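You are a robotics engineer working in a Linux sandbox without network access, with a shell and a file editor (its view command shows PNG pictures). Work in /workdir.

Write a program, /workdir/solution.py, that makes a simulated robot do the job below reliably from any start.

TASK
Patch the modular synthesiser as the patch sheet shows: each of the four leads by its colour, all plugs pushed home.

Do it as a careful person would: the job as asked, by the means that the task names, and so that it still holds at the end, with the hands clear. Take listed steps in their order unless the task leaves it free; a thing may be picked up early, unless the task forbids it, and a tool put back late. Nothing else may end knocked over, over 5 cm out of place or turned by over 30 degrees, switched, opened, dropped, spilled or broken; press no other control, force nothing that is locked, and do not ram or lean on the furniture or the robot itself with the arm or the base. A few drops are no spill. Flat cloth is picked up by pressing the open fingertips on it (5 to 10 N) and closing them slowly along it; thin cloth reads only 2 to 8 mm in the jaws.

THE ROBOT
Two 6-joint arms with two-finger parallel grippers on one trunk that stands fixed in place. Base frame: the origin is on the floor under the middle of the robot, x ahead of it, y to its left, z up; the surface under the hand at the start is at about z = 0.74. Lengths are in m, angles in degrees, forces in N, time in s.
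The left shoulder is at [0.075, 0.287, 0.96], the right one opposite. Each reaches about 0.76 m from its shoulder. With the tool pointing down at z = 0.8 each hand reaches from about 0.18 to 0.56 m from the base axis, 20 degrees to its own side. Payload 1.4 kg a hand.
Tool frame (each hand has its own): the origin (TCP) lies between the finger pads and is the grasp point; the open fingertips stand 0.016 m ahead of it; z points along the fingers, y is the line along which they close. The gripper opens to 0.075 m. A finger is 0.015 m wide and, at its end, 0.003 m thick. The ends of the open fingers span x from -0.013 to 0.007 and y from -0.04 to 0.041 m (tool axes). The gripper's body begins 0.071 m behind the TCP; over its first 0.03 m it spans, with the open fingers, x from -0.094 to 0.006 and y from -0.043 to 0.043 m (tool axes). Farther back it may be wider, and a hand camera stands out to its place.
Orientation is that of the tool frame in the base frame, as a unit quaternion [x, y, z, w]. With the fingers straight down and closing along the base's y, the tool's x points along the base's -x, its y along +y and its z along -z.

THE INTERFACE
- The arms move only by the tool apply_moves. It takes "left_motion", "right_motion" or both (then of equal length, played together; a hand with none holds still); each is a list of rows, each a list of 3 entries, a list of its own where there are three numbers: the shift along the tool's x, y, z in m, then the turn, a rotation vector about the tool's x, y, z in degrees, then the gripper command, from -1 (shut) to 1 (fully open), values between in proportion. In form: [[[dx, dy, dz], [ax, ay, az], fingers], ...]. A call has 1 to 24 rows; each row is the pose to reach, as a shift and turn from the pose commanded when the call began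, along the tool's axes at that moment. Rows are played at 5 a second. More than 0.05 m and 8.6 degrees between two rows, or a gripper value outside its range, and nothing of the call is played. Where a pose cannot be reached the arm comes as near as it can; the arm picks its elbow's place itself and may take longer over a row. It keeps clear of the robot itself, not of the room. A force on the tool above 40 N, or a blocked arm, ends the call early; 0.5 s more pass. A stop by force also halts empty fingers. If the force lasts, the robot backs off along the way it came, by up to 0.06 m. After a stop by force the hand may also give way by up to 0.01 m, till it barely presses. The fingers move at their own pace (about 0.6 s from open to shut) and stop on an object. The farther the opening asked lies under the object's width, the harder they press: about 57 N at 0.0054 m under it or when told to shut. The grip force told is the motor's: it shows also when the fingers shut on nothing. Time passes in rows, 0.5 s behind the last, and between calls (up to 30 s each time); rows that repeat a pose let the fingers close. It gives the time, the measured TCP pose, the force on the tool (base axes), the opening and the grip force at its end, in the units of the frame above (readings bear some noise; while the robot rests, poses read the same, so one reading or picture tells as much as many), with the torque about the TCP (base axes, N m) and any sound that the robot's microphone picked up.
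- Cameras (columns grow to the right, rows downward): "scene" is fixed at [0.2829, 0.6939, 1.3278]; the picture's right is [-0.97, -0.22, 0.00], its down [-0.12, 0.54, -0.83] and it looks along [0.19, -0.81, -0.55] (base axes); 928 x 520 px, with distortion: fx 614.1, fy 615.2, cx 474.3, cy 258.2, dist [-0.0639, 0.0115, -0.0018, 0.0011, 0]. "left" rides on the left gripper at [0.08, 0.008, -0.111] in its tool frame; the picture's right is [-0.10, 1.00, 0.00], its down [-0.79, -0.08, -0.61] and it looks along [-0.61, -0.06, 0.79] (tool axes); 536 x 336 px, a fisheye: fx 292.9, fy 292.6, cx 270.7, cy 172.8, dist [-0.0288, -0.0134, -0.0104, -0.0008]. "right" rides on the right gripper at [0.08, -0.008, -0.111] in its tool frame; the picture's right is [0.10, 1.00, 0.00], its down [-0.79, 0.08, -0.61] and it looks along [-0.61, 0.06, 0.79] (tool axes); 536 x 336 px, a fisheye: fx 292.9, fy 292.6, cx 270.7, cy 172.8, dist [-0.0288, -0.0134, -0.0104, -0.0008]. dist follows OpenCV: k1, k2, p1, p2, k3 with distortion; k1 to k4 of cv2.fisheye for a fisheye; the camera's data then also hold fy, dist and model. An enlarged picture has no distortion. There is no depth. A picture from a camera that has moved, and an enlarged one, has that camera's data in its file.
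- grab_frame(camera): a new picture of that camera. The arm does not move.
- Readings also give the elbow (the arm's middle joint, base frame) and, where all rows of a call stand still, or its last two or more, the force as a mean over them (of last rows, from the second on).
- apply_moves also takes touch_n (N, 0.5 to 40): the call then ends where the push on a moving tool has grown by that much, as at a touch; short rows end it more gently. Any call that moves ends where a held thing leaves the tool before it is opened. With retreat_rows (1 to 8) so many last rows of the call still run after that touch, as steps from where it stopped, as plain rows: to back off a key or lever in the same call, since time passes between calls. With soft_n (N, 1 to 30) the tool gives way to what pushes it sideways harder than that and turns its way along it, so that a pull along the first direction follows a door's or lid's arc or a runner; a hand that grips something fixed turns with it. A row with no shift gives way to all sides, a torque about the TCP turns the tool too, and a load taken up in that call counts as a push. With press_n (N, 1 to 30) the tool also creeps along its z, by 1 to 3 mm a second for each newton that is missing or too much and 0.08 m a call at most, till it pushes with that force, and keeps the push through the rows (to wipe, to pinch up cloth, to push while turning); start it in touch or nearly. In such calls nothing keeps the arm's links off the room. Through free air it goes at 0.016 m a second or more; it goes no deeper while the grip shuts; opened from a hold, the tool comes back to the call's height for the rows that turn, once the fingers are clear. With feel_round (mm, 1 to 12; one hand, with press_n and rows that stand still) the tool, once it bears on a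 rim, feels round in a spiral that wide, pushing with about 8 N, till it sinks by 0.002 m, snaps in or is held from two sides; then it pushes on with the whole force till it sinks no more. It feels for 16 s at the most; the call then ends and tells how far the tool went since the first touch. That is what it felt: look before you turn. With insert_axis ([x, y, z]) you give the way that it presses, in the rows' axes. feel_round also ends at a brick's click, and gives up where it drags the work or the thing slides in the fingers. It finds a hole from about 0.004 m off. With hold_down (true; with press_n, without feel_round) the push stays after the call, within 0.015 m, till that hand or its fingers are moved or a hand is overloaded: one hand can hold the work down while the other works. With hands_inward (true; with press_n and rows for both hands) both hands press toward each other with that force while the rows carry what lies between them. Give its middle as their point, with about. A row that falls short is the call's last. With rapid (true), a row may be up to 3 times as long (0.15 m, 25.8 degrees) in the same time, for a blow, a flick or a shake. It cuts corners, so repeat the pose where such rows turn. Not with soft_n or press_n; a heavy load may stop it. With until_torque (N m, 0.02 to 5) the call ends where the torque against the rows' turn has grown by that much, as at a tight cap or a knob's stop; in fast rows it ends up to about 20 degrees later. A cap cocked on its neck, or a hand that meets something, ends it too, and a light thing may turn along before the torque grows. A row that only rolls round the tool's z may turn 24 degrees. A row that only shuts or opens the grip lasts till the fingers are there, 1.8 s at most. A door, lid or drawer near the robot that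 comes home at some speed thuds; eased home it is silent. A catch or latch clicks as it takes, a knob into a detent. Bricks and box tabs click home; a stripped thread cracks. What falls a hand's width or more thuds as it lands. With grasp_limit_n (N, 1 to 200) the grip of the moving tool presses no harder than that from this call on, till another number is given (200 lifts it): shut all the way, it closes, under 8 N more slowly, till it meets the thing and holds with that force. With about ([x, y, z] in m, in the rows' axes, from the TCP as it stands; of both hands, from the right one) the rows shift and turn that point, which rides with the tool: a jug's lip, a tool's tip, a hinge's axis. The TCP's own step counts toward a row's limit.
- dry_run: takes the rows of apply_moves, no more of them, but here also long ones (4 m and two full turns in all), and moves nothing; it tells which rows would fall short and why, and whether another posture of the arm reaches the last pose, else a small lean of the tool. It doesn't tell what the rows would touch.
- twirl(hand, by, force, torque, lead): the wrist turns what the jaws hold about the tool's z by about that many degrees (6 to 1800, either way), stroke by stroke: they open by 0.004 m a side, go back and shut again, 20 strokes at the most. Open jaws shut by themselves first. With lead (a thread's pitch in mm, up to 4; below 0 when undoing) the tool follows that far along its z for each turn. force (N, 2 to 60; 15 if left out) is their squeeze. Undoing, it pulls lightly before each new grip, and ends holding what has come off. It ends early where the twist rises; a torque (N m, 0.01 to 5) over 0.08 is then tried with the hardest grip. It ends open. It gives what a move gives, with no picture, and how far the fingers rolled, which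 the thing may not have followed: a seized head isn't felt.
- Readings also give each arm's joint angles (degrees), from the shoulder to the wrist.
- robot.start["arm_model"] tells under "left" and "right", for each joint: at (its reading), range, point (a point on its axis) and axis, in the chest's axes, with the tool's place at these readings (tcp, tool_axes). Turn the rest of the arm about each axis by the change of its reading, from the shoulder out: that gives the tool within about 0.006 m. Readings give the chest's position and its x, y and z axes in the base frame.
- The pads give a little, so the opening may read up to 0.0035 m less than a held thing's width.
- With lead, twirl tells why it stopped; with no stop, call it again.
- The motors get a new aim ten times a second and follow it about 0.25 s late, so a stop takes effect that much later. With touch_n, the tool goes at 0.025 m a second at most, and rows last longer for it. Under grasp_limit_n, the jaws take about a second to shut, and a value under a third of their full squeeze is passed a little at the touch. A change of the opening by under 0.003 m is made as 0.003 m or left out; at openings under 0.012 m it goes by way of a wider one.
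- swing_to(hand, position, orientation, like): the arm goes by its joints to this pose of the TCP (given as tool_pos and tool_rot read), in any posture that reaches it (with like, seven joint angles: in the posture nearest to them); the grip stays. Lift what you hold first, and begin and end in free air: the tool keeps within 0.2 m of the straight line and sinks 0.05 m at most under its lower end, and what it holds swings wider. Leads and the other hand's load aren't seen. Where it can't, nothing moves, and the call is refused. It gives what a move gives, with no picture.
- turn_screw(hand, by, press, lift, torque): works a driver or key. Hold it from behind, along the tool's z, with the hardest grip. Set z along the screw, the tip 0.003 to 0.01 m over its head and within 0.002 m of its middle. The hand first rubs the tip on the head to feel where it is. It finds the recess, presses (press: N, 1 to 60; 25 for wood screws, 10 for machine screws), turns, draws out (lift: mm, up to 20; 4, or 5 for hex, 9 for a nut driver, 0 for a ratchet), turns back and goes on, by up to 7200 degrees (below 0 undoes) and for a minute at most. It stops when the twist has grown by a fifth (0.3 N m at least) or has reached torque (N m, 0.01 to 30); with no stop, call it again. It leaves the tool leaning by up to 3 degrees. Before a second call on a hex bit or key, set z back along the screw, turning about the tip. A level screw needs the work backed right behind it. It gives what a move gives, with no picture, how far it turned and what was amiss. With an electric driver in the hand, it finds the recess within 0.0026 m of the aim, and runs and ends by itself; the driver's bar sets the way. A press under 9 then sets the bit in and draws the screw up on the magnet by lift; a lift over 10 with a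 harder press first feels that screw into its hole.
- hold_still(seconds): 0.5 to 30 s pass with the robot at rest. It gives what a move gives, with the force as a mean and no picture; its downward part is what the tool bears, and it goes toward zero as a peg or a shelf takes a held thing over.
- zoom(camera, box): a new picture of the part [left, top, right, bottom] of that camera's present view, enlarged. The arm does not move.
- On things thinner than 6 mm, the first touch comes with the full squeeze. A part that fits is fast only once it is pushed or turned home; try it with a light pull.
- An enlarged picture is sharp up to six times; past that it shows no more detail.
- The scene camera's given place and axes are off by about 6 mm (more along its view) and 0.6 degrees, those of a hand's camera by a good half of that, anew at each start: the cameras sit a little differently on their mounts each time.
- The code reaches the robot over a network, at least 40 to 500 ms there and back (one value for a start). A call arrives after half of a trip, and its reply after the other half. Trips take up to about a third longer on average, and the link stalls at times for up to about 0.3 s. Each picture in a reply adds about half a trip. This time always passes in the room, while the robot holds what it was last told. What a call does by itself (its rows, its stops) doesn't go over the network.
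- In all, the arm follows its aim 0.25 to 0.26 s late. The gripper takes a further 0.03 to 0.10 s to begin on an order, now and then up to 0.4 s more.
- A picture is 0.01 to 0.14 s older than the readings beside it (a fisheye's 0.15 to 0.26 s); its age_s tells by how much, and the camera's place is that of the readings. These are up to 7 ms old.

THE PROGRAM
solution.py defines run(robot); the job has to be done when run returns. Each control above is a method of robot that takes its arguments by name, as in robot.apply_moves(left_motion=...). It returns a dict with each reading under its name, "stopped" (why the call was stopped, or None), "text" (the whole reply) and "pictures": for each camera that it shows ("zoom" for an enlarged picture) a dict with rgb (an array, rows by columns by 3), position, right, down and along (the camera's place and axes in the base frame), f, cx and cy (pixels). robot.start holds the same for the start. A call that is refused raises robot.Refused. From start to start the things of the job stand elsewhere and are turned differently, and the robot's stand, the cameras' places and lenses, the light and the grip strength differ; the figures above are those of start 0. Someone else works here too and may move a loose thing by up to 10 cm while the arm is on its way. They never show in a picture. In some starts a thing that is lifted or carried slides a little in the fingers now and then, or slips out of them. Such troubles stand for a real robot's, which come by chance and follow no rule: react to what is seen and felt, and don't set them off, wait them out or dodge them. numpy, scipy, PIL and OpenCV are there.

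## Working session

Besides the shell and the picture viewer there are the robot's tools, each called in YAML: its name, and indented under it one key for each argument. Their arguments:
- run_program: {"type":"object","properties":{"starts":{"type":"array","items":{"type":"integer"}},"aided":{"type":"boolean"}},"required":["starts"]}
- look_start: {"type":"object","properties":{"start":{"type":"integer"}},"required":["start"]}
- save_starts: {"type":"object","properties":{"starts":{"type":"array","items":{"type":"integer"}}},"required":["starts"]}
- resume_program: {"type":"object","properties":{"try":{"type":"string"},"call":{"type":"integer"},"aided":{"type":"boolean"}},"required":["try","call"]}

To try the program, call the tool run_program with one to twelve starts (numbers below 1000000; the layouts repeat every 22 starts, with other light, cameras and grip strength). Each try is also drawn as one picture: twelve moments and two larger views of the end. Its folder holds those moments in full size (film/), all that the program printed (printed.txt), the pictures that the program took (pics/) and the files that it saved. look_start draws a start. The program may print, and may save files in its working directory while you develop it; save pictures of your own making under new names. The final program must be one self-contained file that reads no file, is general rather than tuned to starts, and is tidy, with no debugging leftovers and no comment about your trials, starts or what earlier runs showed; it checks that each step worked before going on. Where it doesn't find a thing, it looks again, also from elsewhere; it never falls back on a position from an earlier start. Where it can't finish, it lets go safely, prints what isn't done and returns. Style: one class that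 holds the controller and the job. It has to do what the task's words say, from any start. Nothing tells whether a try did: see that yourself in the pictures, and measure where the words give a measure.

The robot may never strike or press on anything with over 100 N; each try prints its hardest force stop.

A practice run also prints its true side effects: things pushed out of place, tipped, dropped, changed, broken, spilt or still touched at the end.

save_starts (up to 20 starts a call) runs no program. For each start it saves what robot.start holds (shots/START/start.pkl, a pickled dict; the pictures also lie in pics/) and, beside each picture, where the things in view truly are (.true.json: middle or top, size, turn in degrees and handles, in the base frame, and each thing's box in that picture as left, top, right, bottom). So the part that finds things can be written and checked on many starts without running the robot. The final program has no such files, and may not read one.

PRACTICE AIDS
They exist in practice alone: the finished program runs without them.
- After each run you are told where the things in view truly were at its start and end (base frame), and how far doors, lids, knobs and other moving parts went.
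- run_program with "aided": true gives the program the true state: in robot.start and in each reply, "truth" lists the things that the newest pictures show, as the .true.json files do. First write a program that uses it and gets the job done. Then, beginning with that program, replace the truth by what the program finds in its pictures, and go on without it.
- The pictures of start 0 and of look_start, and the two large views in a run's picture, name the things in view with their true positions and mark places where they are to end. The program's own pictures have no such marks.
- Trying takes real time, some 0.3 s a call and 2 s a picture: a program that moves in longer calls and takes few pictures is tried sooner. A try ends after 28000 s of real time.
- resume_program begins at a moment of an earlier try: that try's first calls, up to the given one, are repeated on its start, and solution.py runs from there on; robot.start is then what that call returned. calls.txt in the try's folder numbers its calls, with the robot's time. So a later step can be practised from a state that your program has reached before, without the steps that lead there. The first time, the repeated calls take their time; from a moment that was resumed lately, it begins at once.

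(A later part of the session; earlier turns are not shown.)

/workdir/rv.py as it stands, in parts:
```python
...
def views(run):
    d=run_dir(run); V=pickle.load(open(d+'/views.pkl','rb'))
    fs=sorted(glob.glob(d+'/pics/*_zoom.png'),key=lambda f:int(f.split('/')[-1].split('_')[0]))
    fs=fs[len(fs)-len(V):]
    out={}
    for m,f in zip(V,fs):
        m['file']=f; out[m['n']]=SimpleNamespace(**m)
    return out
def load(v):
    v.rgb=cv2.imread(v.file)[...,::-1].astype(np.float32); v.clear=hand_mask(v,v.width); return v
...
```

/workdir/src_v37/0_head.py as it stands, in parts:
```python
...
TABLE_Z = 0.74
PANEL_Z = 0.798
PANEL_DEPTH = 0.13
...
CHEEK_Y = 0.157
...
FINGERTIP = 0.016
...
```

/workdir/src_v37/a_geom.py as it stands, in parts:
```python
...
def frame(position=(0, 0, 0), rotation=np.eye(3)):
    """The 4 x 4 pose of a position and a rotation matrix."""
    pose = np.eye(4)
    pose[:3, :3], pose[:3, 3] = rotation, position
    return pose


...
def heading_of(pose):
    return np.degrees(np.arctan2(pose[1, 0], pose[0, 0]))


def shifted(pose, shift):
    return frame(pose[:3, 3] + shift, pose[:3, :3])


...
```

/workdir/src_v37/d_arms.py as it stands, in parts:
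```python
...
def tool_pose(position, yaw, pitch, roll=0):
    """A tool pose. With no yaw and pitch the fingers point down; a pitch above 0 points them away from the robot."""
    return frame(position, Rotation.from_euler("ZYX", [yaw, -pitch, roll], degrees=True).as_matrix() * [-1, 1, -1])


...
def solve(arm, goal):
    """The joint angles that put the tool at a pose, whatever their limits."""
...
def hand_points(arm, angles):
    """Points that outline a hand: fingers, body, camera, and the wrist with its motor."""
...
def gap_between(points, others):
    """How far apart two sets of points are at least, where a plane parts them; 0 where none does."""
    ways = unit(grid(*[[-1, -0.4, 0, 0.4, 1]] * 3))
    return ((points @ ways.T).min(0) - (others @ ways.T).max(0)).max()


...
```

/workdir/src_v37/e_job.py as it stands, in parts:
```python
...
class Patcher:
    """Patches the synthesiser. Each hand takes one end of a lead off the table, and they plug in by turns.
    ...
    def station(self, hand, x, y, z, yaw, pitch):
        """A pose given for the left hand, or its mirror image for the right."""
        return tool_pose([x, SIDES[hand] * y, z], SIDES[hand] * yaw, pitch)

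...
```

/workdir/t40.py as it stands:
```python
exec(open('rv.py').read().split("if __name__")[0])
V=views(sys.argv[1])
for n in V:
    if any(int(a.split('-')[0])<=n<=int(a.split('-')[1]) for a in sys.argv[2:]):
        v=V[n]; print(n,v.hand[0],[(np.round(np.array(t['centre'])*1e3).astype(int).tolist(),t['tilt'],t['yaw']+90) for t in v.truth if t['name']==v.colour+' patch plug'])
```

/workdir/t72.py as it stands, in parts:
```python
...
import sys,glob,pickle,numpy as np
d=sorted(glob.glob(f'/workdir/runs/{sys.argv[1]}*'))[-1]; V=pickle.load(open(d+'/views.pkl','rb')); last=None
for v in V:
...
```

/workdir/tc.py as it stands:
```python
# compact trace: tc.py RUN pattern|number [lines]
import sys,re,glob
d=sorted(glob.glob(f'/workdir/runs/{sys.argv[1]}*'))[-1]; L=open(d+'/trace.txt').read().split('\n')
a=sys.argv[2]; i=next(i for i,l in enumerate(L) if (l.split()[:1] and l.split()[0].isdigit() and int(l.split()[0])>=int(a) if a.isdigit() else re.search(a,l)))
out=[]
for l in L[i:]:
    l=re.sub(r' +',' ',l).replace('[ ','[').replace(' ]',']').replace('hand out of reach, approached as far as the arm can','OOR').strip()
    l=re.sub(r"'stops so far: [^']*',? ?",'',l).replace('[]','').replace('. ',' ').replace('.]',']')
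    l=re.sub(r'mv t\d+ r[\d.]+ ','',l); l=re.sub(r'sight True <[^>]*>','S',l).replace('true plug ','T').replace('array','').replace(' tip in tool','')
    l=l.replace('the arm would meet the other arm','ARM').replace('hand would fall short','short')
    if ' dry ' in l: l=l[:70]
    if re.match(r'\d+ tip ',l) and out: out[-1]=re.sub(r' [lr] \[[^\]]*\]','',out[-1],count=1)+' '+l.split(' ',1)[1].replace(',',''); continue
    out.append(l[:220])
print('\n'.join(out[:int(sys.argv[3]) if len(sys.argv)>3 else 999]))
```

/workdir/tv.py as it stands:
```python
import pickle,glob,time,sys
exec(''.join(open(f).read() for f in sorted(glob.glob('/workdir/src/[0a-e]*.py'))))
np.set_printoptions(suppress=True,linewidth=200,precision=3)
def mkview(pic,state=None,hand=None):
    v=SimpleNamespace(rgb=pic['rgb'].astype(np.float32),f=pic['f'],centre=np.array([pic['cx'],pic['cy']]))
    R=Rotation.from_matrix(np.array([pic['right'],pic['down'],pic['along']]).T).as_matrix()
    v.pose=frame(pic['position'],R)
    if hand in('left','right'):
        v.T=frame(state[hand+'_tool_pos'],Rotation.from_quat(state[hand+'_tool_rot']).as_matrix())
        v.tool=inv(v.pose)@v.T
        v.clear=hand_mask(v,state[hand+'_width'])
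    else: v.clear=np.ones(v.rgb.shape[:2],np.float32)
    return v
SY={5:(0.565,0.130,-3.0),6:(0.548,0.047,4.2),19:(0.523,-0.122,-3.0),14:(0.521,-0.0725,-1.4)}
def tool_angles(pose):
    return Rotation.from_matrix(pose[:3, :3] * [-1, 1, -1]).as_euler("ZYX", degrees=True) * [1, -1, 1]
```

View /workdir/runs/047_start447/film.png

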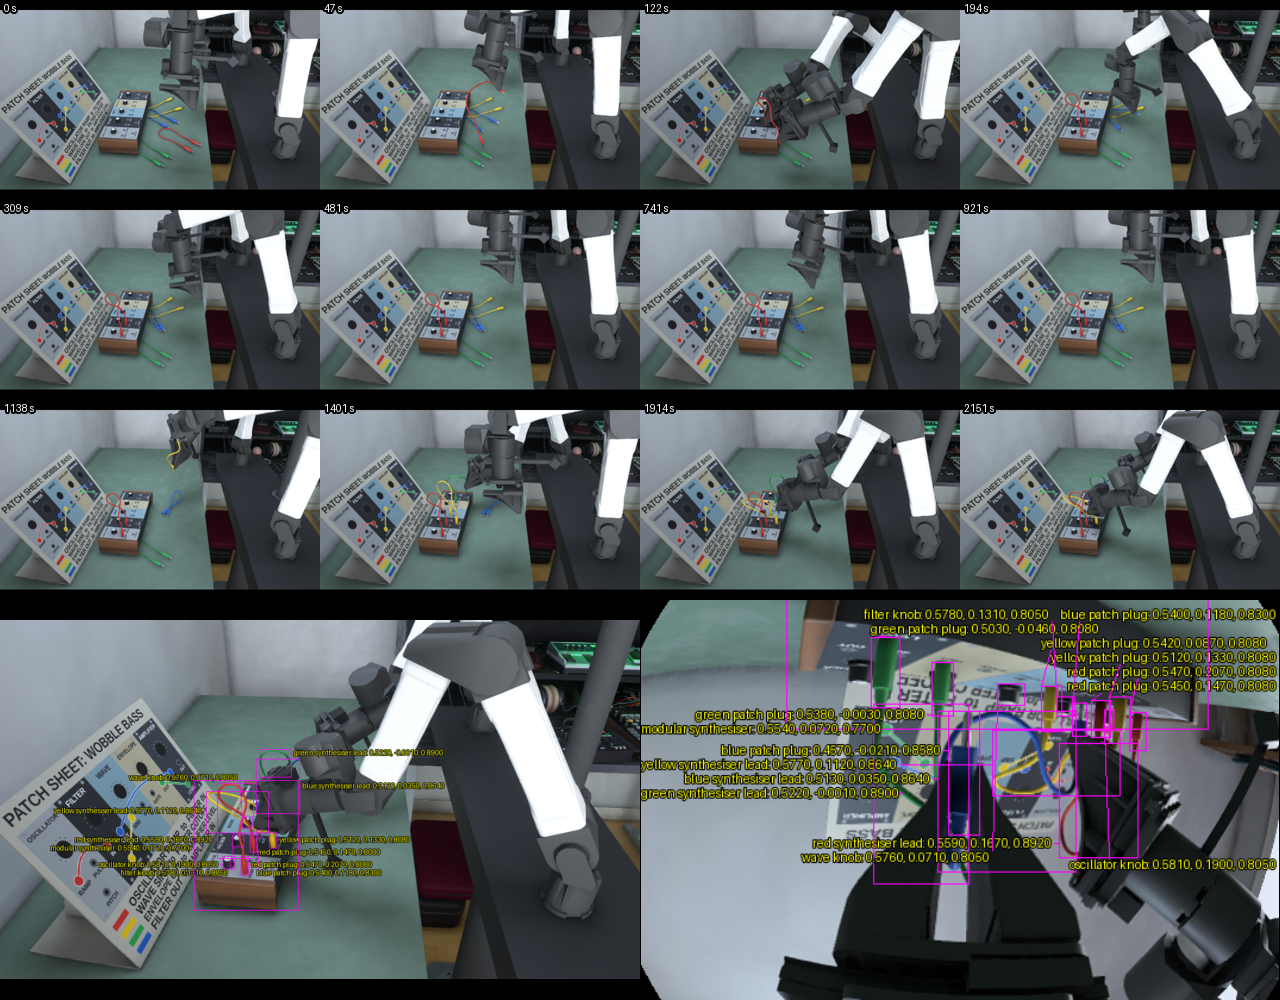

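```bash
cd /workdir && python tc.py 047 157 110 | cut -c1-190
```

```text
157 3 l [447 255 890.8] [-9.2 58.9 -2.6] F[2.6 -0.9 -0.2] w49.7 g0
157 > lay_down
157 > patch_lead blue
157 > take_lead 0
157 > pick_up 0
157 > find_panel
158 7 l [384.2 115.9 997.6] [-9 23.8 -2.3] F[-1.2 0.9 0.4] w49.7 g0 r [381.9 -130.7 997.2] [10.8 22.8 -1.1] F[-0.5 -0.1 -1.1] w75.0 g0
160 < find_panel [[_,<[-8.2 -96.5 387.9] h60>],[_,<[152.8 -73.7 416.5] h121>]]
160 > survey
161 6 l [325.5 114.1 1003.4] [0.7 -1.6 -2.6] F[-0.4 0.1 -0.5] w49.7 g0 r [325.3 -127.4 1001.9] [0.7 -1.5 -0.1] F[-0.2 -1.4 -0.8] w75.0 g0
163 < survey [[<[373.3 54.1 745.2] h-30>,<[429.4 107.9 745.4] h-49>],[_,_]]
164 5 r [302.9 -245.4 972.5] [0.4 -5 -0.7] F[0.8 -0.4 0.2] w75.0 g0
165 > pick left <[373.3 54.1 745.2] h-30> best_grasp
167 9 l [381.9 42.3 799.5] [-29.6 -0.4 -2.5] F[0 0.5 0.7] w59.6 g0
168 plug_near <[369.3 53.1 747.5] h-31> err [1.9 5 1.5] 0 tilt 0.1 true 3
169 room [11 11]
170 5 l [376.9 42.6 774.8] [-29.6 -0.9 -2.3] F[0.2 -0.2 1.1] w33.6 g0
171 plug_near <[368.6 53.5 748] h-31> err [1.2 5.4 2] 0 tilt -0.3 true 3
173 2 l [374.6 43 768.7] [-29.9 -0.9 -2.1] F[1.4 0 -0.6] w21.6 g0
174 3 l [376.1 41.9 757.8] [-29.9 -0.6 -2.1] F[-0.6 -0.5 0.8] w21.6 g0
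174 > shut_on left <[368.6 53.5 746.7] h-31>
175 4 l [376.2 41.4 757.5] [-29.8 -0.4 -2.2] F[1.3 -0.5 0.6] w9.2 g51
176 inspect True grip [14.5 -0.2 -6.9] axis -0.7 -0.1
176 < shut_on True
177 2 l [376.9 41.4 770.3] [-29.8 -0.2 -2.2] F[-0.1 -0.1 -1] w9.2 g51
177 < pick True
177 > take_end right
177 > hoist left
178 2 r [303.5 -273.6 972.3] [0.3 -5 -0.4] F[-0.8 0.2 0.5] w75.0 g0
178 > draw left [<[380 45.9 1030] h-180>]
179 3 l [381.8 37.2 794.7] [-26.7 2.9 -2.1] F[2.2 -2.6 -1.6] w9.2 g51
180 3 l [389.9 31.2 815.3] [-23.5 6.7 -2.2] F[3.1 -2.8 -3.1] w9.2 g51
181 3 l [394 27.7 834.2] [-20.4 9.3 -2.5] F[5 -4.1 -7] w9.2 g51
182 3 l [375.6 40.7 797.6] [-26.5 2.1 -1.8] F[-2.2 1.1 1.1] w9.2 g52
182 < draw False
182 > lay_down
183 3 l [375.4 39.3 799.4] [-19.6 -0.5 -2.1] F[-0.3 0.9 -0.7] w9.2 g51
184 3 l [372.8 41.8 773.4] [-19.5 -1.4 -1.8] F[-0.9 0.1 -0.6] w9.2 g51
185 2 l [372.7 41.5 773.1] [-19.2 -1.4 -1.9] F[-0.4 -0.5 -0.5] w22.3 g0
186 8 l [375.6 40.6 885.4] [-19.1 -1.5 -1.9] F[0.2 0 -0.4] w22.3 g0
186 ! hoist RuntimeError('the lead is caught under the synthesiser')
186 ! take_end RuntimeError('the lead is caught under the synthesiser')
186 ! take_lead RuntimeError('the lead is caught under the synthesiser')
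186 > back_off
187 17 l [313.7 392.7 968.7] [0.7 -2.7 -2.6] F[-0.2 -0.8 0.1] w22.3 g0
188 8 r [301.3 -399.2 972] [0.3 -5.2 0.6] F[-1.2 1.6 0.7] w75.0 g0
188 > take_lead 1
188 > pick_up 1
188 > find_panel
189 10 l [384.1 113.9 1000.2] [-9.2 23.7 -2.5] F[-0.2 1.3 -0.6] w22.3 g0 r [383.6 -129.3 998.3] [11 23.1 -1.4] F[-1.6 -0.2 -0.9] w75.0 g0
191 < find_panel [[_,<[-4.8 -100.9 384.7] h63>],[_,<[154.9 -77.4 411.6] h125>]]
191 > survey
192 6 l [326.2 112.7 1000.6] [0.3 -1.5 -2.9] F[-0.4 0.4 -0.4] w22.3 g0 r [325.6 -126.9 1001.7] [0.6 -1.7 -0.3] F[1.8 1 1.2] w75.0 g0
195 4 l [378.1 192 968.5] [0.8 6.6 -2.2] F[0.1 -0.8 -0.9] w22.3 g0 r [373.8 -202.7 970.2] [0.3 5.8 -0.8] F[1.3 0.2 0.8] w75.0 g0
198 5 l [330.6 295.1 979.2] [1.1 -2.4 -2.2] F[2.9 -1 0.5] w22.3 g0 r [323.8 -303.2 980] [0.3 -3.9 -0.3] F[2.2 0.5 1.5] w75.0 g0
201 8 l [376.1 86.3 961] [-9.4 10.4 -2.3] F[-0.9 0.7 -0.3] w22.3 g0 r [375.1 -99.7 958.8] [10.5 10 -1] F[-1 -0.5 -0.7] w75.0 g0
204 7 l [427.6 275.3 969.2] [0.9 24 -2.5] F[-0.3 0.3 -0.3] w22.3 g0 r [425.2 -283.9 966.1] [0.3 23 -1] F[-2.2 -0.8 -1.1] w75.0 g0
207 8 l [284.8 98.8 933.1] [0.6 -13.4 -1.8] F[-0.1 0.3 0.4] w22.3 g0 r [289.5 -106.1 933.4] [-0 -13.2 -1.3] F[0.5 0.8 -0.7] w75.0 g0
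209 < survey [[<[419.6 104.1 745.1] h-46>],[_,_,_,_]]
210 9 l [310.9 368.4 970.1] [1.1 -2.7 -2.4] F[0.1 -0.3 -1] w74.7 g0
211 > pick right <[419.6 104.1 745.1] h-46> carrying_grasp
213 22 r [431.1 80.2 797.3] [119.3 23.1 1.4] F[3.6 3.6 -0.4] w59.8 g0
214 plug_near None
215 3 r [427 76.9 834.4] [118.7 22.9 2.5] F[0.2 0.3 -0.2] w59.8 g0 ["right OOR: row 2 (row 2: the arm can't take that pose from this posture; short by 0.009 m and 0.0 degrees)"]
216 2 r [429.5 79.8 849.9] [119.5 23.3 0.6] F[-1.6 -1.6 -0.9] w59.8 g0
216 < pick False
216 > survey
217 19 l [324.3 116.5 1001.1] [0.9 -1.7 -2.7] F[1.2 0.1 0.5] w74.7 g0 r [326.5 -125.7 999.7] [0.8 -1 0.8] F[0.3 1.3 0.7] w59.8 g0
220 4 l [375.6 191.2 969.4] [0.9 6.6 -2.1] F[0.5 0.2 -0.5] w74.7 g0 r [376.6 -204.8 968.6] [0.1 6.7 -0.2] F[2.5 0.4 0.3] w59.8 g0
223 5 l [331.2 292.3 980.4] [1.1 -2.3 -2] F[0.2 -0.4 1] w74.7 g0 r [324.7 -301.8 980.7] [0.2 -3.2 0.2] F[1.3 -0.6 0.2] w59.8 g0
226 8 l [372.7 86.2 960.8] [-9.3 10.5 -2.6] F[-1.5 0.5 0.1] w74.7 g0 r [374.5 -98 963.2] [10.8 10.9 -0.5] F[-4.1 -2.3 -1.5] w59.8 g0
229 7 l [426.4 272.7 968.7] [1 24.2 -2.4] F[0.4 -0.5 1] w74.7 g0 r [422.7 -284.3 966.1] [0.1 23.5 -0.2] F[0.3 -0.4 -0.4] w59.8 g0
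232 8 l [288.4 96.4 932.2] [0.8 -13.4 -1.4] F[-2.3 0.8 -0.3] w74.7 g0 r [285.6 -109.4 931.6] [0.6 -12.7 -0.4] F[-0.1 -0.4 -0.8] w59.8 g0
234 < survey [[<[419.8 102.5 745.1] h-46>],[_,_,_,_]]
235 9 l [310.3 367 969.9] [1 -2.7 -2.4] F[-0.2 0.7 0.3] w74.7 g0
236 > pick right <[419.8 102.5 745.1] h-46> carrying_grasp
238 22 r [433.1 79.7 800.4] [119.2 23.4 0.5] F[-0.7 -0.6 0.8] w59.8 g0
239 plug_near None
240 3 r [436.4 82.1 857.3] [120.2 23.7 -1.6] F[0.3 0.4 -0.7] w59.8 g0
241 2 r [433.1 77.9 848.9] [119.4 23.3 0.3] F[0.6 0.7 0] w59.8 g0 ["right OOR: row 1 (row 1: the arm can't take that pose from this posture; short by 0.005 m and 2.0 degrees)"]
241 < pick False
241 > survey
242 19 l [325.8 116.3 1002.7] [0.8 -2 -2.4] F[-0.1 0.5 -0.7] w74.7 g0 r [326 -125.3 1003.5] [0.3 -1.6 0.3] F[-0.2 0.5 0.5] w59.8 g0
245 4 l [378.3 194.5 967.5] [0.9 6.6 -2.4] F[0 -0.2 -0.1] w74.7 g0 r [372.2 -204.8 972.2] [0.1 6.1 -0.5] F[1.2 0.6 -0.1] w59.8 g0
248 5 l [331.3 291.9 979.6] [0.6 -2.3 -2.2] F[0.2 -0.4 0.7] w74.7 g0 r [323.2 -301.7 980.6] [-0 -3.7 -0.3] F[1.1 0.8 0.3] w59.8 g0
251 8 l [375.7 85.3 962.3] [-9.4 10.5 -2.3] F[-0.8 0.5 -0.9] w74.7 g0 r [374.2 -97.7 962] [10.3 10.4 -0.8] F[-0.8 -1.2 -1.3] w59.8 g0
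254 7 l [428.7 272.9 970] [1.1 24.1 -2.6] F[0.3 0.3 -0.3] w74.7 g0 r [422.6 -283.1 966.1] [0.2 23 -0.9] F[1.8 -0.1 -0.3] w59.8 g0
257 8 l [287.1 94.2 934] [0.7 -13.3 -1.5] F[-1.1 0.6 -1] w74.7 g0 r [286.6 -106.2 935.3] [0.3 -13 -0.8] F[-1 -1.1 -0.5] w59.8 g0
259 < survey [[<[419.5 103.4 745.1] h-46>],[_,_,_,_]]
260 9 l [312 365.2 971.1] [0.9 -2.5 -2.4] F[2 -0.9 0.9] w74.7 g0
261 > pick right <[419.5 103.4 745.1] h-46> carrying_grasp
263 22 r [433.3 79.5 801.9] [118.7 23.4 0.9] F[-2 -2.2 0.3] w59.8 g0
264 plug_near None
265 3 r [437.2 80.2 854.6] [119.6 23.9 -1.7] F[0.1 0.6 0.4] w59.8 g0
265 < pick False
265 > survey
266 19 l [326.6 116.4 1001.1] [0.8 -1.9 -2.9] F[1.7 -0.8 0.7] w74.7 g0 r [325.7 -126.8 1000.5] [0.3 -1.6 0] F[0.9 0.5 0.6] w59.8 g0
269 4 l [377.6 191.4 968.9] [0.9 6.5 -2.2] F[-1.9 -0.7 -0.3] w74.7 g0 r [374.6 -205 969.3] [0 6.2 -0.6] F[0.5 1.7 0.4] w59.8 g0
272 5 l [328.6 290.7 980.8] [1 -2.3 -2] F[0 -0.5 0.8] w74.7 g0 r [322.9 -304.4 980.9] [0.1 -3.9 0] F[-0.6 0.2 -0.5] w59.8 g0
275 8 l [376.6 88 960.6] [-9.2 10.4 -2.3] F[-0.3 0.2 0.1] w74.7 g0 r [375.2 -100 963.8] [10.3 10.5 -0.8] F[-0.7 -0.5 -0.4] w59.8 g0
278 7 l [429.7 272.1 970.9] [1 24.2 -2.7] F[1.3 -0.3 0.2] w74.7 g0 r [423.2 -285.2 970.7] [0.4 23 -0.7] F[1.1 -0.3 0.3] w59.8 g0
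281 8 l [287.6 93.5 931.2] [0.6 -13.3 -1.5] F[-0.5 -0.2 0.5] w74.7 g0 r [286.5 -108 934.3] [0.5 -13.2 -0.9] F[-0.5 -0.1 -1.1] w59.8 g0
283 < survey [[<[420 102.3 745.1] h-46>],[_,_,_,_]]
284 9 l [309.7 367 972.4] [0.7 -2.7 -2.4] F[-1.2 0.2 -0.4] w74.7 g0
285 > pick right <[420 102.3 745.1] h-46> carrying_grasp
287 22 r [434 79 799.9] [118.6 23.3 1.1] F[0.7 -0.2 0.8] w59.8 g0
288 plug_near None
289 3 r [436 80.3 845.9] [119.2 23.6 -0.2] F[-0.4 -1 0.6] w59.8 g0 ['right OOR: row 2 (row 2: joint 4 at its end (1 is at the shoulder); short by 0.01 m and 0.0 degrees)']
289 < pick False
289 ! pick_up RuntimeError('no hand got hold of a blue plug')
```

```bash
cd /workdir && python rv.py 047 4 380 157-240
```

```text
[159, 160, 162, 163, 168, 171, 176, 190, 191, 193, 194, 196, 197, 199, 200, 202, 203, 205, 206, 208, 209, 214, 218, 219, 221, 222, 224, 225, 227, 228, 230, 231, 233, 234, 239]
```

```bash
cd /workdir && python rv.py 047 3 460 159 162 168 176 190 193 202 208 214; python t40.py 047 159-163 190-194 214-214
```

```text
[159, 162, 168, 176, 190, 193, 202, 208, 214]
159 l [([431, 94, 745], 90, -49.0), ([376, 43, 746], 87, -31.0)]
160 r [([431, 94, 745], 90, -49.0), ([376, 43, 746], 87, -31.0)]
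162 l [([431, 94, 745], 90, -49.0), ([376, 43, 746], 87, -31.0)]
163 r [([431, 94, 745], 90, -49.0), ([376, 43, 746], 87, -31.0)]
190 l [([435, 91, 745], 90, -48.0), ([421, 91, 748], 76, -52.0)]
191 r [([435, 91, 745], 90, -48.0), ([421, 91, 748], 76, -52.0)]
193 l [([435, 91, 745], 90, -48.0), ([421, 91, 748], 76, -52.0)]
194 r [([435, 91, 745], 90, -48.0), ([421, 91, 748], 76, -52.0)]
214 r [([435, 91, 745], 90, -48.0), ([421, 91, 748], 76, -52.0)]
```

View /workdir/view/m.png

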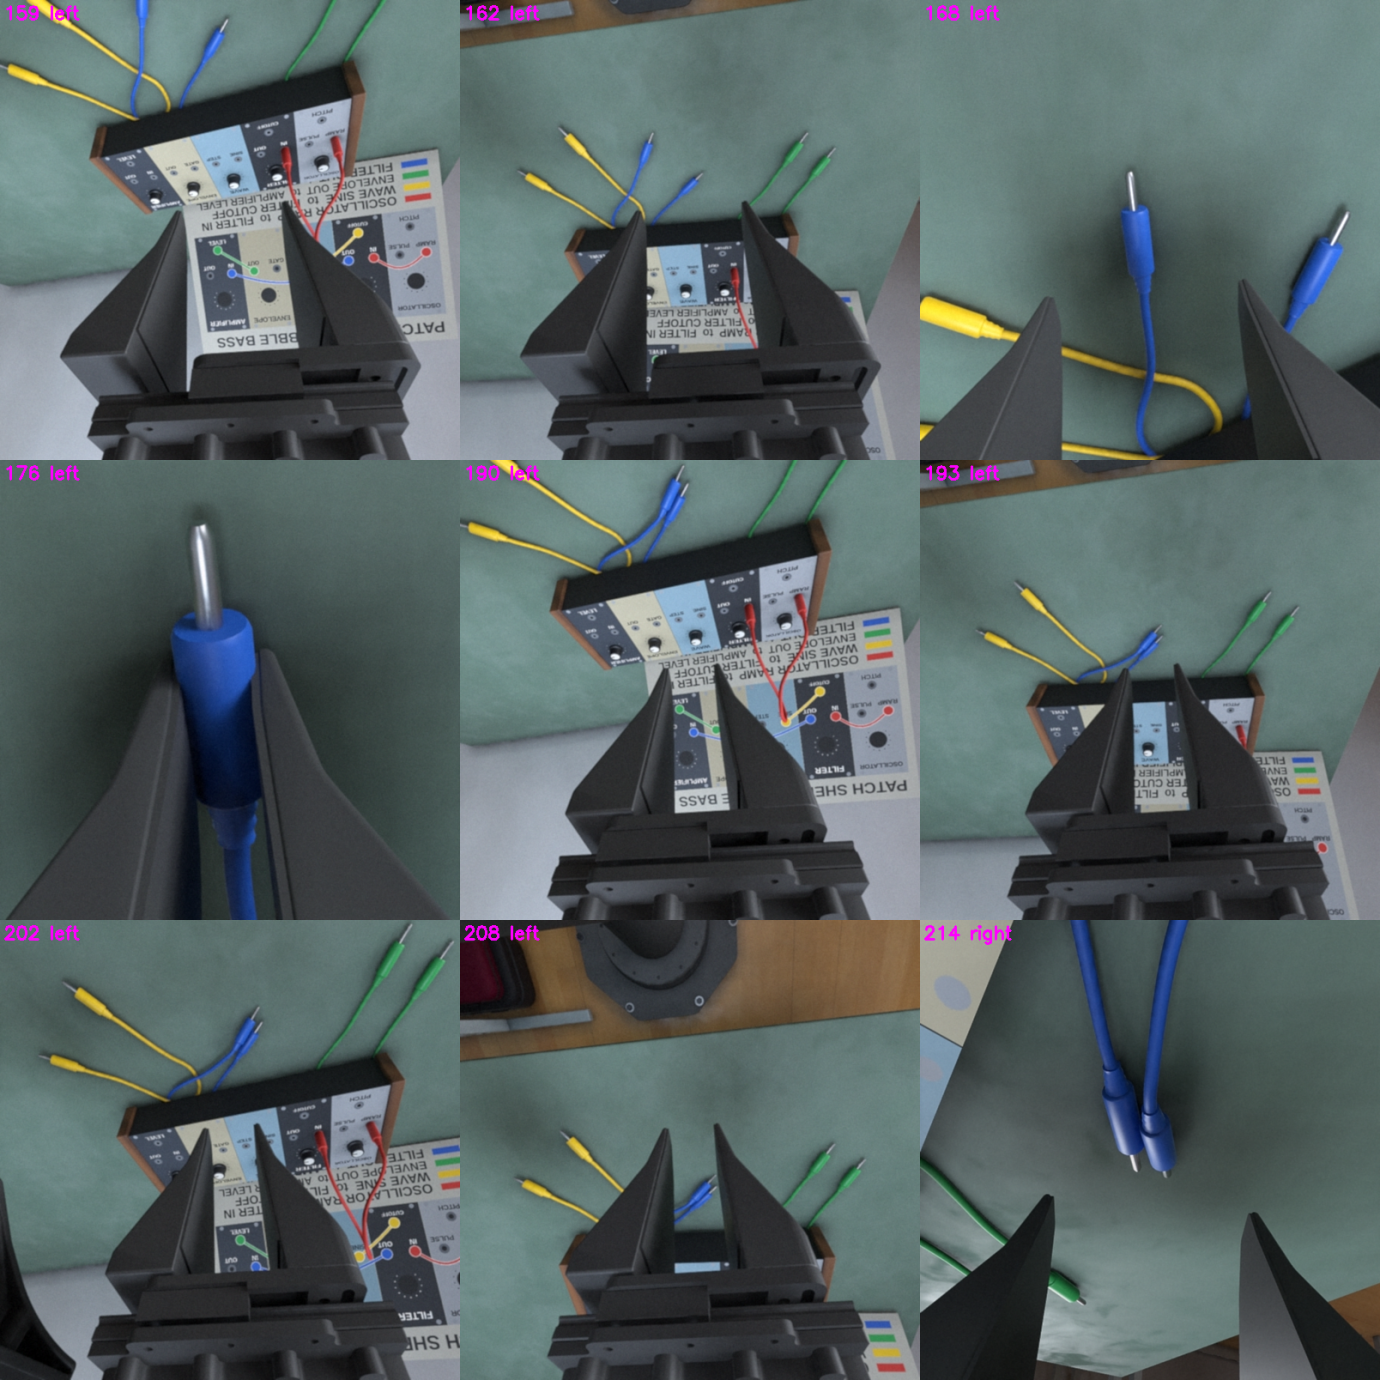

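```bash
cd /workdir && ls runs/046_start447/pics | head -8; cat runs/046_start447/pics/$(ls runs/046_start447/pics | grep json | sed -n 20p) | head -c 600; cat > t80.py <<'EOF'
# montage of a run without views.pkl: t80.py RUN COLS W a-b [step]   (call numbers)
import sys,glob,json,cv2,numpy as np
d=sorted(glob.glob(f'/workdir/runs/{sys.argv[1]}*'))[-1]
calls=[l.split() for l in open(d+'/calls.txt')]
z=[(int(c[0]),c[1]) for c in calls if c[3]=='zoom']
fs=sorted(glob.glob(d+'/pics/*_zoom.png'),key=lambda f:int(f.split('/')[-1].split('_')[0]))
print(len(z),len(fs))
a,b=map(int,sys.argv[4].split('-')); step=int(sys.argv[5]) if len(sys.argv)>5 else 1
cols,w=int(sys.argv[2]),int(sys.argv[3]); ims=[]
for (n,t),f in [p for p in zip(z,fs) if a<=p[0][0]<=b][::step]:
    j=json.load(open(f[:-4]+'.json')); im=cv2.resize(cv2.imread(f),(w,w),interpolation=cv2.INTER_AREA)
    cv2.putText(im,f"{n} {np.rint(np.array(j['position'])*100).astype(int).tolist()}".replace(' ',''.join([' '])).replace(', ',','),(2,14),0,0.42,(255,0,255),1); ims.append(im)
while len(ims)%cols: ims.append(ims[0]*0)
cv2.imwrite('/workdir/view/m.png',np.vstack([np.hstack(ims[i:i+cols]) for i in range(0,len(ims),cols)])); print(len(ims))
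EOF
python t80.py 046_start447 8 190 290-720 2
```

```text
000_left.json
000_left.png
000_right.json
000_right.png
000_scene.json
000_scene.png
002_zoom.json
002_zoom.png
{"position": [0.2499, -0.1363, 1.1143], "right": [-0.1099, 0.9939, -0.0021], "down": [0.8016, 0.0898, 0.5911], "along": [0.5877, 0.0633, -0.8066], "f": 337.4, "cx": 274.0, "cy": 278.7, "age_s": 0.216}442 442
64
```

View /workdir/view/m.png

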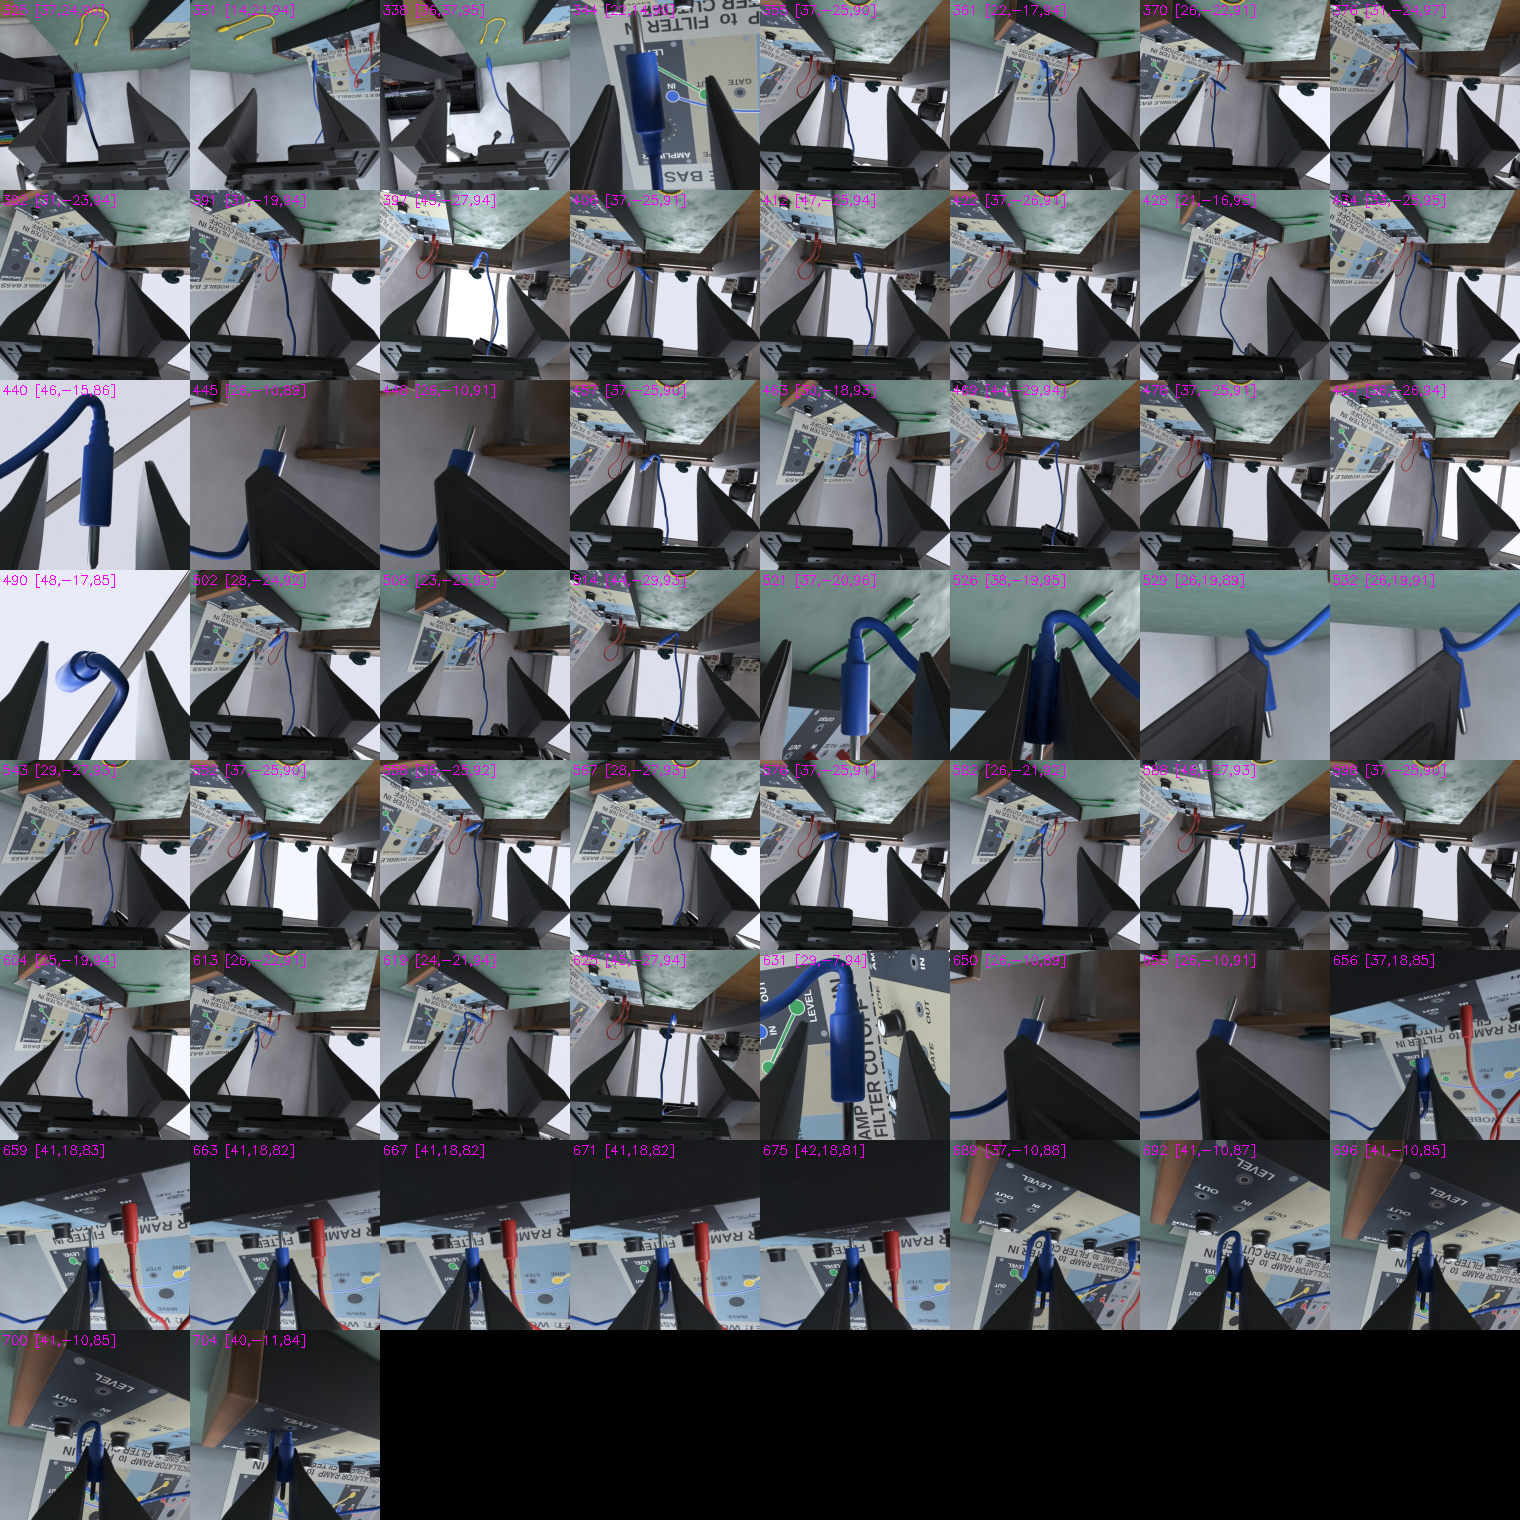

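```bash
cd /workdir && for d in runs/*; do s=${d##*start}; s=${s%%_*}; if [ $((s % 22)) -eq 7 ] && [ -f $d/trace.txt ]; then python sm.py $(basename $d) | cut -c1-200; fi; done 2>/dev/null | tail -32; echo; grep -l "caught under" runs/*/trace.txt runs/*/printed.txt | tr '\n' ' '
```

```text
032_start139
 R@20 lB cr | l@64 t1 h1 e0 n6 ok . g-0.1 | r@95 t0 h1 e0 n2 ok . g-0.0 
 B@121 lB  STOP@144  STOP@145  STOP@146 SNAG@147  [147 lift_lead RuntimeError('the lead is caught under the synthesiser')] LAY 
 B@153 rC UNHOOK@175  STOP@188  STOP@189  STOP@190 SNAG@191  [195 lift_lead RuntimeError('the lead does not come out from under the synt] LAY 
 B@201 rC UNHOOK@223  [225 pinch_case RuntimeError('the left hand did not get where it was sent')] LAY 
 B@231 rC! rC! rC! rC THUD@298 !  [301 pick_up RuntimeError('no hand got hold of a blue plug')] LAY 
 B@304 rC UNHOOK@339 cl cr | l@424 t1 h1 e0 n2 ok . g-0.0 | r@449 t2 h1 e0 n2 ok . g-0.1 
 Y@471 rB  STOP@494  STOP@495  STOP@496 SNAG@497  [497 lift_lead RuntimeError('the lead is caught under the synthesiser')] LAY 
 Y@503 rC UNHOOK@524 cl cr | r@625 t1 h1 e0 n1 ok . g-0.3 | l@649 t0 h1 e0 n1 ok . g0.0 
 G@676 lB UNHOOK@696 cr cl | l@760 t0 h1 e0 n2 ok . g-0.2 | r@781 t1 h1 e0 n3 ok . g0.1 
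041_start249
 R@20 lB cr | r@73 t0 h1 e0 n8 ok . g-0.0 | l@106 t1 h1 e0 n4 ok . g0.0 LAY 
 B@132 lB SNAG@158 LAY  [162 hoist RuntimeError('the lead is caught under the synthesiser')] 
 B@164 rC! rC UNHOOK@200 cl cr  LEAN!@286  LEAN!@289 cr | l@315 t0 h1 e0 n3 ok . g-0.0 | r@349 t1 h1 e0 n1 ok . g-0.0 LAY 
 Y@382 rC UNHOOK@402 cl cr | r@484 t0 h1 e0 n1 ok . g-0.1 | l@508 t0 h1 e0 n3 ok . g0.1 LAY 
 G@539 lC UNHOOK@559 cr cl | l@641 t1 h1 e0 n7 ok . g-0.1 | r@675 t0 h1 e0 n3 ok . g0.1 LAY 
047_start447
 R@20 lB cr | r@73 t0 h1 e0 n22 ok . g0.0 | l@117 t1 h1 e0 n6 ok . g-0.0 LAY 
 B@157 lB SNAG@182 LAY  [186 hoist RuntimeError('the lead is caught under the synthesiser')] 
 B@188 rC! rC! rC! rC!  [289 pick_up RuntimeError('no hand got hold of a blue plug')] 
 B@291 rC! rC! rC! rC!  [392 pick_up RuntimeError('no hand got hold of a blue plug')] 
 B@395 rC! rC! rC! rC!  [498 pick_up RuntimeError('no hand got hold of a blue plug')] 
 B@501 rC! rC! rC!  [584 pick_up RuntimeError('no hand got hold of a blue plug')] 
 B@586 rC! rC! rC! rC!  [687 pick_up RuntimeError('no hand got hold of a blue plug')] 
 B@690 rC! rC! rC! rC!  [793 pick_up RuntimeError('no hand got hold of a blue plug')] 
 B@795 rC! rC! rC! rC!  [894 pick_up RuntimeError('no hand got hold of a blue plug')] LAY 
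 Y@896 rB SNAG@920 UNHOOK@920 cl cr | r@1007 t1 h1 e0 n2 ok . g-0.3 | l@1032 t1 h1 e0 n14 ok . g0.1 LAY 
 G@1067 lC UNHOOK@1087 cr cl | l@1169 t0 h1 e0 n3 ok . g-0.1 | r@1201 t0 h1 e0 n2 ok . g0.0 LAY LAY 
 B@1230 lB cr cl | l@1353 [1531 seat RuntimeError('a plug does not go into its jack')] 
 B@1533 | l@1536 [1704 seat RuntimeError('a plug does not go into its jack')] 
 B@1706 | l@1709 [1895 seat RuntimeError('a plug does not go into its jack')] 
 B@1897 | l@1900 [2000 play AssertionError() ceback (most recent call last):]  [2000 aim AssertionError() ^^^^^^^^^^^^^^^^^^^^^^^^^^^^^^^]  [2000 play AssertionError() ceback (most recent call last):]

runs/032_start136/trace.txt runs/032_start139/trace.txt runs/032_start145/trace.txt runs/036_start231/trace.txt runs/036_start235/trace.txt runs/037_start238/trace.txt runs/041_start249/trace.txt runs/043_start300/trace.txt runs/047_start447/trace.txt runs/032_start136/printed.txt runs/032_start139/printed.txt runs/032_start145/printed.txt runs/036_start231/printed.txt runs/036_start235/printed.txt runs/037_start238/printed.txt runs/041_start249/printed.txt runs/043_start300/printed.txt runs/046_start447/printed.txt runs/047_start447/printed.txt 
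```

```bash
cd /workdir && cat x9.py x10.py; cat tv.py; for r in 03 04; do python sm.py $r 2>/dev/null | grep -E "^0|SNAG|UNHOOK" | cut -c1-70 | grep -B1 -E "SNAG|UNHOOK" | grep -v "^--" | tr '\n' ' ' | sed 's/ \(0[0-9][0-9]_start\)/\n\1/g' | cut -c1-220; done | tail -30
```

```text
def experiment(robot):
    j = restore(robot, "041_start259", 231)
    j.take_end("right")
    j.gauge()

def experiment(robot):
    j = restore(robot, "044_start317", 523); h = "left"; j.held.pop(h, None)
    def shot():
        m = robot.zoom(camera="scene", box=[330, 100, 730, 400])
        print(np.round(j.reading[h + "_force"], 1), np.round(j.pose(h)[:3, 3] * 1e3), [t["centre"] for t in m["truth"] if t["name"] in ("modular synthesiser", "wave knob")][:1])
    shot(); low = j.pose(h)
    j.opening[h] = 0.05
    j.send({h: [shifted(low, [-0.01, 0, 0.04])]}); shot()
    j.opening[h] = 0.018
    j.send({h: [shifted(low, [0, 0, -0.01])]}, 0.015); shot()
    j.send({h: [shifted(low, [-0.03, 0, -0.03])]}, 0.015); shot()
    j.send({h: [shifted(low, [-0.06, 0, -0.03])]}, 0.015); shot()
    j.send({h: [shifted(low, [-0.06, 0, 0.02])]}, 0.015); shot()
import pickle,glob,time,sys
exec(''.join(open(f).read() for f in sorted(glob.glob('/workdir/src/[0a-e]*.py'))))
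np.set_printoptions(suppress=True,linewidth=200,precision=3)
def mkview(pic,state=None,hand=None):
    v=SimpleNamespace(rgb=pic['rgb'].astype(np.float32),f=pic['f'],centre=np.array([pic['cx'],pic['cy']]))
    R=Rotation.from_matrix(np.array([pic['right'],pic['down'],pic['along']]).T).as_matrix()
    v.pose=frame(pic['position'],R)
    if hand in('left','right'):
        v.T=frame(state[hand+'_tool_pos'],Rotation.from_quat(state[hand+'_tool_rot']).as_matrix())
        v.tool=inv(v.pose)@v.T
        v.clear=hand_mask(v,state[hand+'_width'])
    else: v.clear=np.ones(v.rgb.shape[:2],np.float32)
    return v
SY={5:(0.565,0.130,-3.0),6:(0.548,0.047,4.2),19:(0.523,-0.122,-3.0),14:(0.521,-0.0725,-1.4)}
def tool_angles(pose):
    return Rotation.from_matrix(pose[:3, :3] * [-1, 1, -1]).as_euler("ZYX", degrees=True) * [1, -1, 1]
035_start225  B@128 rB UNHOOK@148 cl cr | l@232 t h1 e0 n14 ok . g-0.1 | r@269 t h1
035_start226  R@21 lB UNHOOK@41 cr cl | r@124 t h1 e0 n4 ok . g0.2 | l@149 t h1 e0   B@172 rB SNAG@200 UNHOOK@200 cl cr | l@310 t h1 e0 n1 ok . g-0.1 | r@
035_start230  Y@270 rB UNHOOK@290 cl cr!@365  | r@389 t h1 e0 n3 ok . g-0.2 | l@415
036_start231  B@340 rB UNHOOK@360 cl {drop right catch}  THUD@413  [414 play Runtim  B@416 lC UNHOOK@436 cr cl | l@536 t1 h1 e0 n2 ok . g-0.1 | r@559 t2 h  Y@694 UNPLUG@694 SNAG@717 LAY  [721 hoist RuntimeError('the lead
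036_start232  R@20 lB UNHOOK@40 cr cl | r@119 {drop right first}  [126 play Runtime  Y@427 rC! rC UNHOOK@464 cl cr | r@546 t1 h1 e0 n2 ok . g-0.2 | l@571 
036_start235  G@576 SNAG@582 LAY  [586 hoist RuntimeError('the lead is caught under  G@589 rC UNHOOK@610 cl cr | l@732 t2 h1 e0 n3 ok . g-0.2 | r@766 t10 
036_start236  R@66 lC UNHOOK@86 cr cl | r@172 t0 h1 e0 n2 ok . g-0.1 | l@199 t0 h1   B@230 rB UNHOOK@250 cl cr | l@329 t1 h1 e0 n4 ok . g0.1 | r@352 {pane
036_start237  B@249 rB SNAG@276 UNHOOK@276 cl  STOP@338 cr | l@376 t0 h1 e0 n7 ok .
037_start221  R@20 lB UNHOOK@40 cr cl | r@126 t0 h1 e0 n7 ok . g0.0 | l@156 t0 h1 e
037_start224  R@22 lB SNAG@52 UNHOOK@52 cr cl | r@151 t1 h1 e0 n2 ok . g-0.1 | l@17
037_start233  B@174 rB UNHOOK@194 cl cr | l@273 t0 h1 e0 n3 ok . g-0.0 | r@297 t1 h  G@453 lB UNHOOK@473 cr cl | l@565 t0 h1 e0 n3 ok . g-0.0 | r@587 t0 h
037_start238  R@20 lC UNHOOK@40 cr cl | r@130 t0 h1 e0 n3 ok . g-0.0 | l@154 t0 h1   B@180 rB UNHOOK@200 SNAG@226 SNAG@235 UNHOOK@235 SNAG@253 SNAG@262 LA  B@268 rC UNHOOK@299 SNAG@318 SNAG@326 UNHOOK@326 SNAG@346 SNAG@3
037_start241  G@323 lB SNAG@350 UNHOOK@350 cr cl  LEAN!@456  LEAN!@459 cl!@506  | l
039_start238 UNHOOK@201  
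040_start238 UNHOOK@300 
041_start243  R@20 lC UNHOOK@40 SNAG@65 SNAG@74 UNHOOK@74 cr cl | r@179 t0 h1 e0 n3
041_start248  R@20 lC UNHOOK@40 cr cl | r@139 t1 h1 e0 n2 ok . g-0.0 | l@164 t0 h1 
041_start249  B@132 lB SNAG@158 LAY  [162 hoist RuntimeError('the lead is caught un  B@164 rC! rC UNHOOK@200 cl cr  LEAN!@286  LEAN!@289 cr | l@315 t0 h1   Y@382 rC UNHOOK@402 cl cr | r@484 t0 h1 e0 n1 ok . g-0.1 | l@508
041_start252  Y@267 rC UNHOOK@287 cl cr | r@368 t1 h1 e0 n14 ok . g-0.1 | l@401 t1 
041_start254  R@20 lC UNHOOK@40 cr cl | r@120 t1 h1 e0 n1 ok . g-0.0 | l@144 t1 h1 
041_start255  B@189 rC UNHOOK@209 cl cr | l@290 t0 h1 e0 n2 ok . g-0.1 | r@325 t1 h  G@483 lC UNHOOK@503 cr cl | l@635 t1 h1 e0 n2 ok . g-0.2 | r@656 t1 h
041_start259  B@143 rB SNAG@170 UNHOOK@170 cl  [233 take_end RuntimeError('the left
041_start260  R@20 lC UNHOOK@40 cr cl | r@130 t0 h1 e0 n14 ok . g-0.0 | l@173 t1 h1  B@201 rC UNHOOK@221 cl cr | l@308 t1 h1 e0 n7 ok . g0.0 | r@342 t1 h1
043_start300  R@117 SNAG@120 LAY  STOP@124  [126 hoist RuntimeError('the lead is ca  R@128 lC UNHOOK@149 SNAG@183 SNAG@199 UNHOOK@199 cr?@257 ?@266 ?@275 
043_start301  B@174 rC UNHOOK@194 cl cr | l@288 t0 h1 e0 n1 ok . g-0.1 | r@310 t0 h
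043_start302  B@222 rC UNHOOK@242 cl cr | l@324 {panel panel [-13.6}  t1 h1 e0 n3 o
044_start310  Y@428 lC UNHOOK@448 cr cl | r@535 t1 h1 e0 n3 ok . g-0.2 | l@561 t1 h
044_start317  G@734 lC UNHOOK@754 cr cl!@851 !@872 !@893  | l@918 {drop left first}
044_start319  B@192 rC UNHOOK@212  {drop right hoist}  [239 play RuntimeError('the   B@244 rC UNHOOK@265 cl cr | l@349 t2 h1 e0 n7 ok . g0.0 | r@373 t4 h1  G@522 lC UNHOOK@542 cr cl | l@636 t1 h1 e0 n1 ok . g-0.1 | r@654
044_start320  R@21 lC UNHOOK@41 cr cl | r@137 {drop right first}  [144 play Runtime 
```

```bash
cd /workdir && cat > t81.py <<'EOF'
exec(open('/workdir/tv.py').read())
S=pickle.load(open('runs/047_start447/states.pkl','rb'))
j=Patcher.__new__(Patcher); vars(j).update(pickle.loads(S[182]))
print(j.panel[:3,3],heading_of(j.panel))
g=j.station('right',-PANEL_DEPTH/2,CHEEK_Y,-0.03,0,48)@frame([0.006,0,-FINGERTIP])
L=[hand_points(j.arms['right'],solve(j.arms['right'],j.panel@shifted(g,s))) for s in ([-0.04,0,0.11],[-0.025,0,0.03],[0,0,0],[-0.04,0,0.08])]
for yaw in (-10,-30,20):
  for x in (-0.19,-0.13):
    out=[]
    for y in np.arange(-0.06,0.061,0.02):
        p=j.panel@tool_pose([x,y,TABLE_Z+0.036-PANEL_Z],yaw,0)
        H=hand_points(j.arms['left'],solve(j.arms['left'],p))
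        out.append(round(min(gap_between(H,l) for l in L)*1e3))
    print(yaw,x,out)
EOF
python t81.py
```

```text
[0.566 0.076 0.798] -0.34866518669395313
-10 -0.19 [0, 0, 0, 18, 38, 58, 78]
-10 -0.13 [0, 0, 1, 20, 40, 60, 80]
-30 -0.19 [0, 0, 0, 0, 14, 34, 54]
-30 -0.13 [0, 0, 0, 6, 25, 43, 62]
20 -0.19 [0, 0, 17, 35, 55, 75, 95]
20 -0.13 [0, 0, 14, 34, 54, 74, 94]
```

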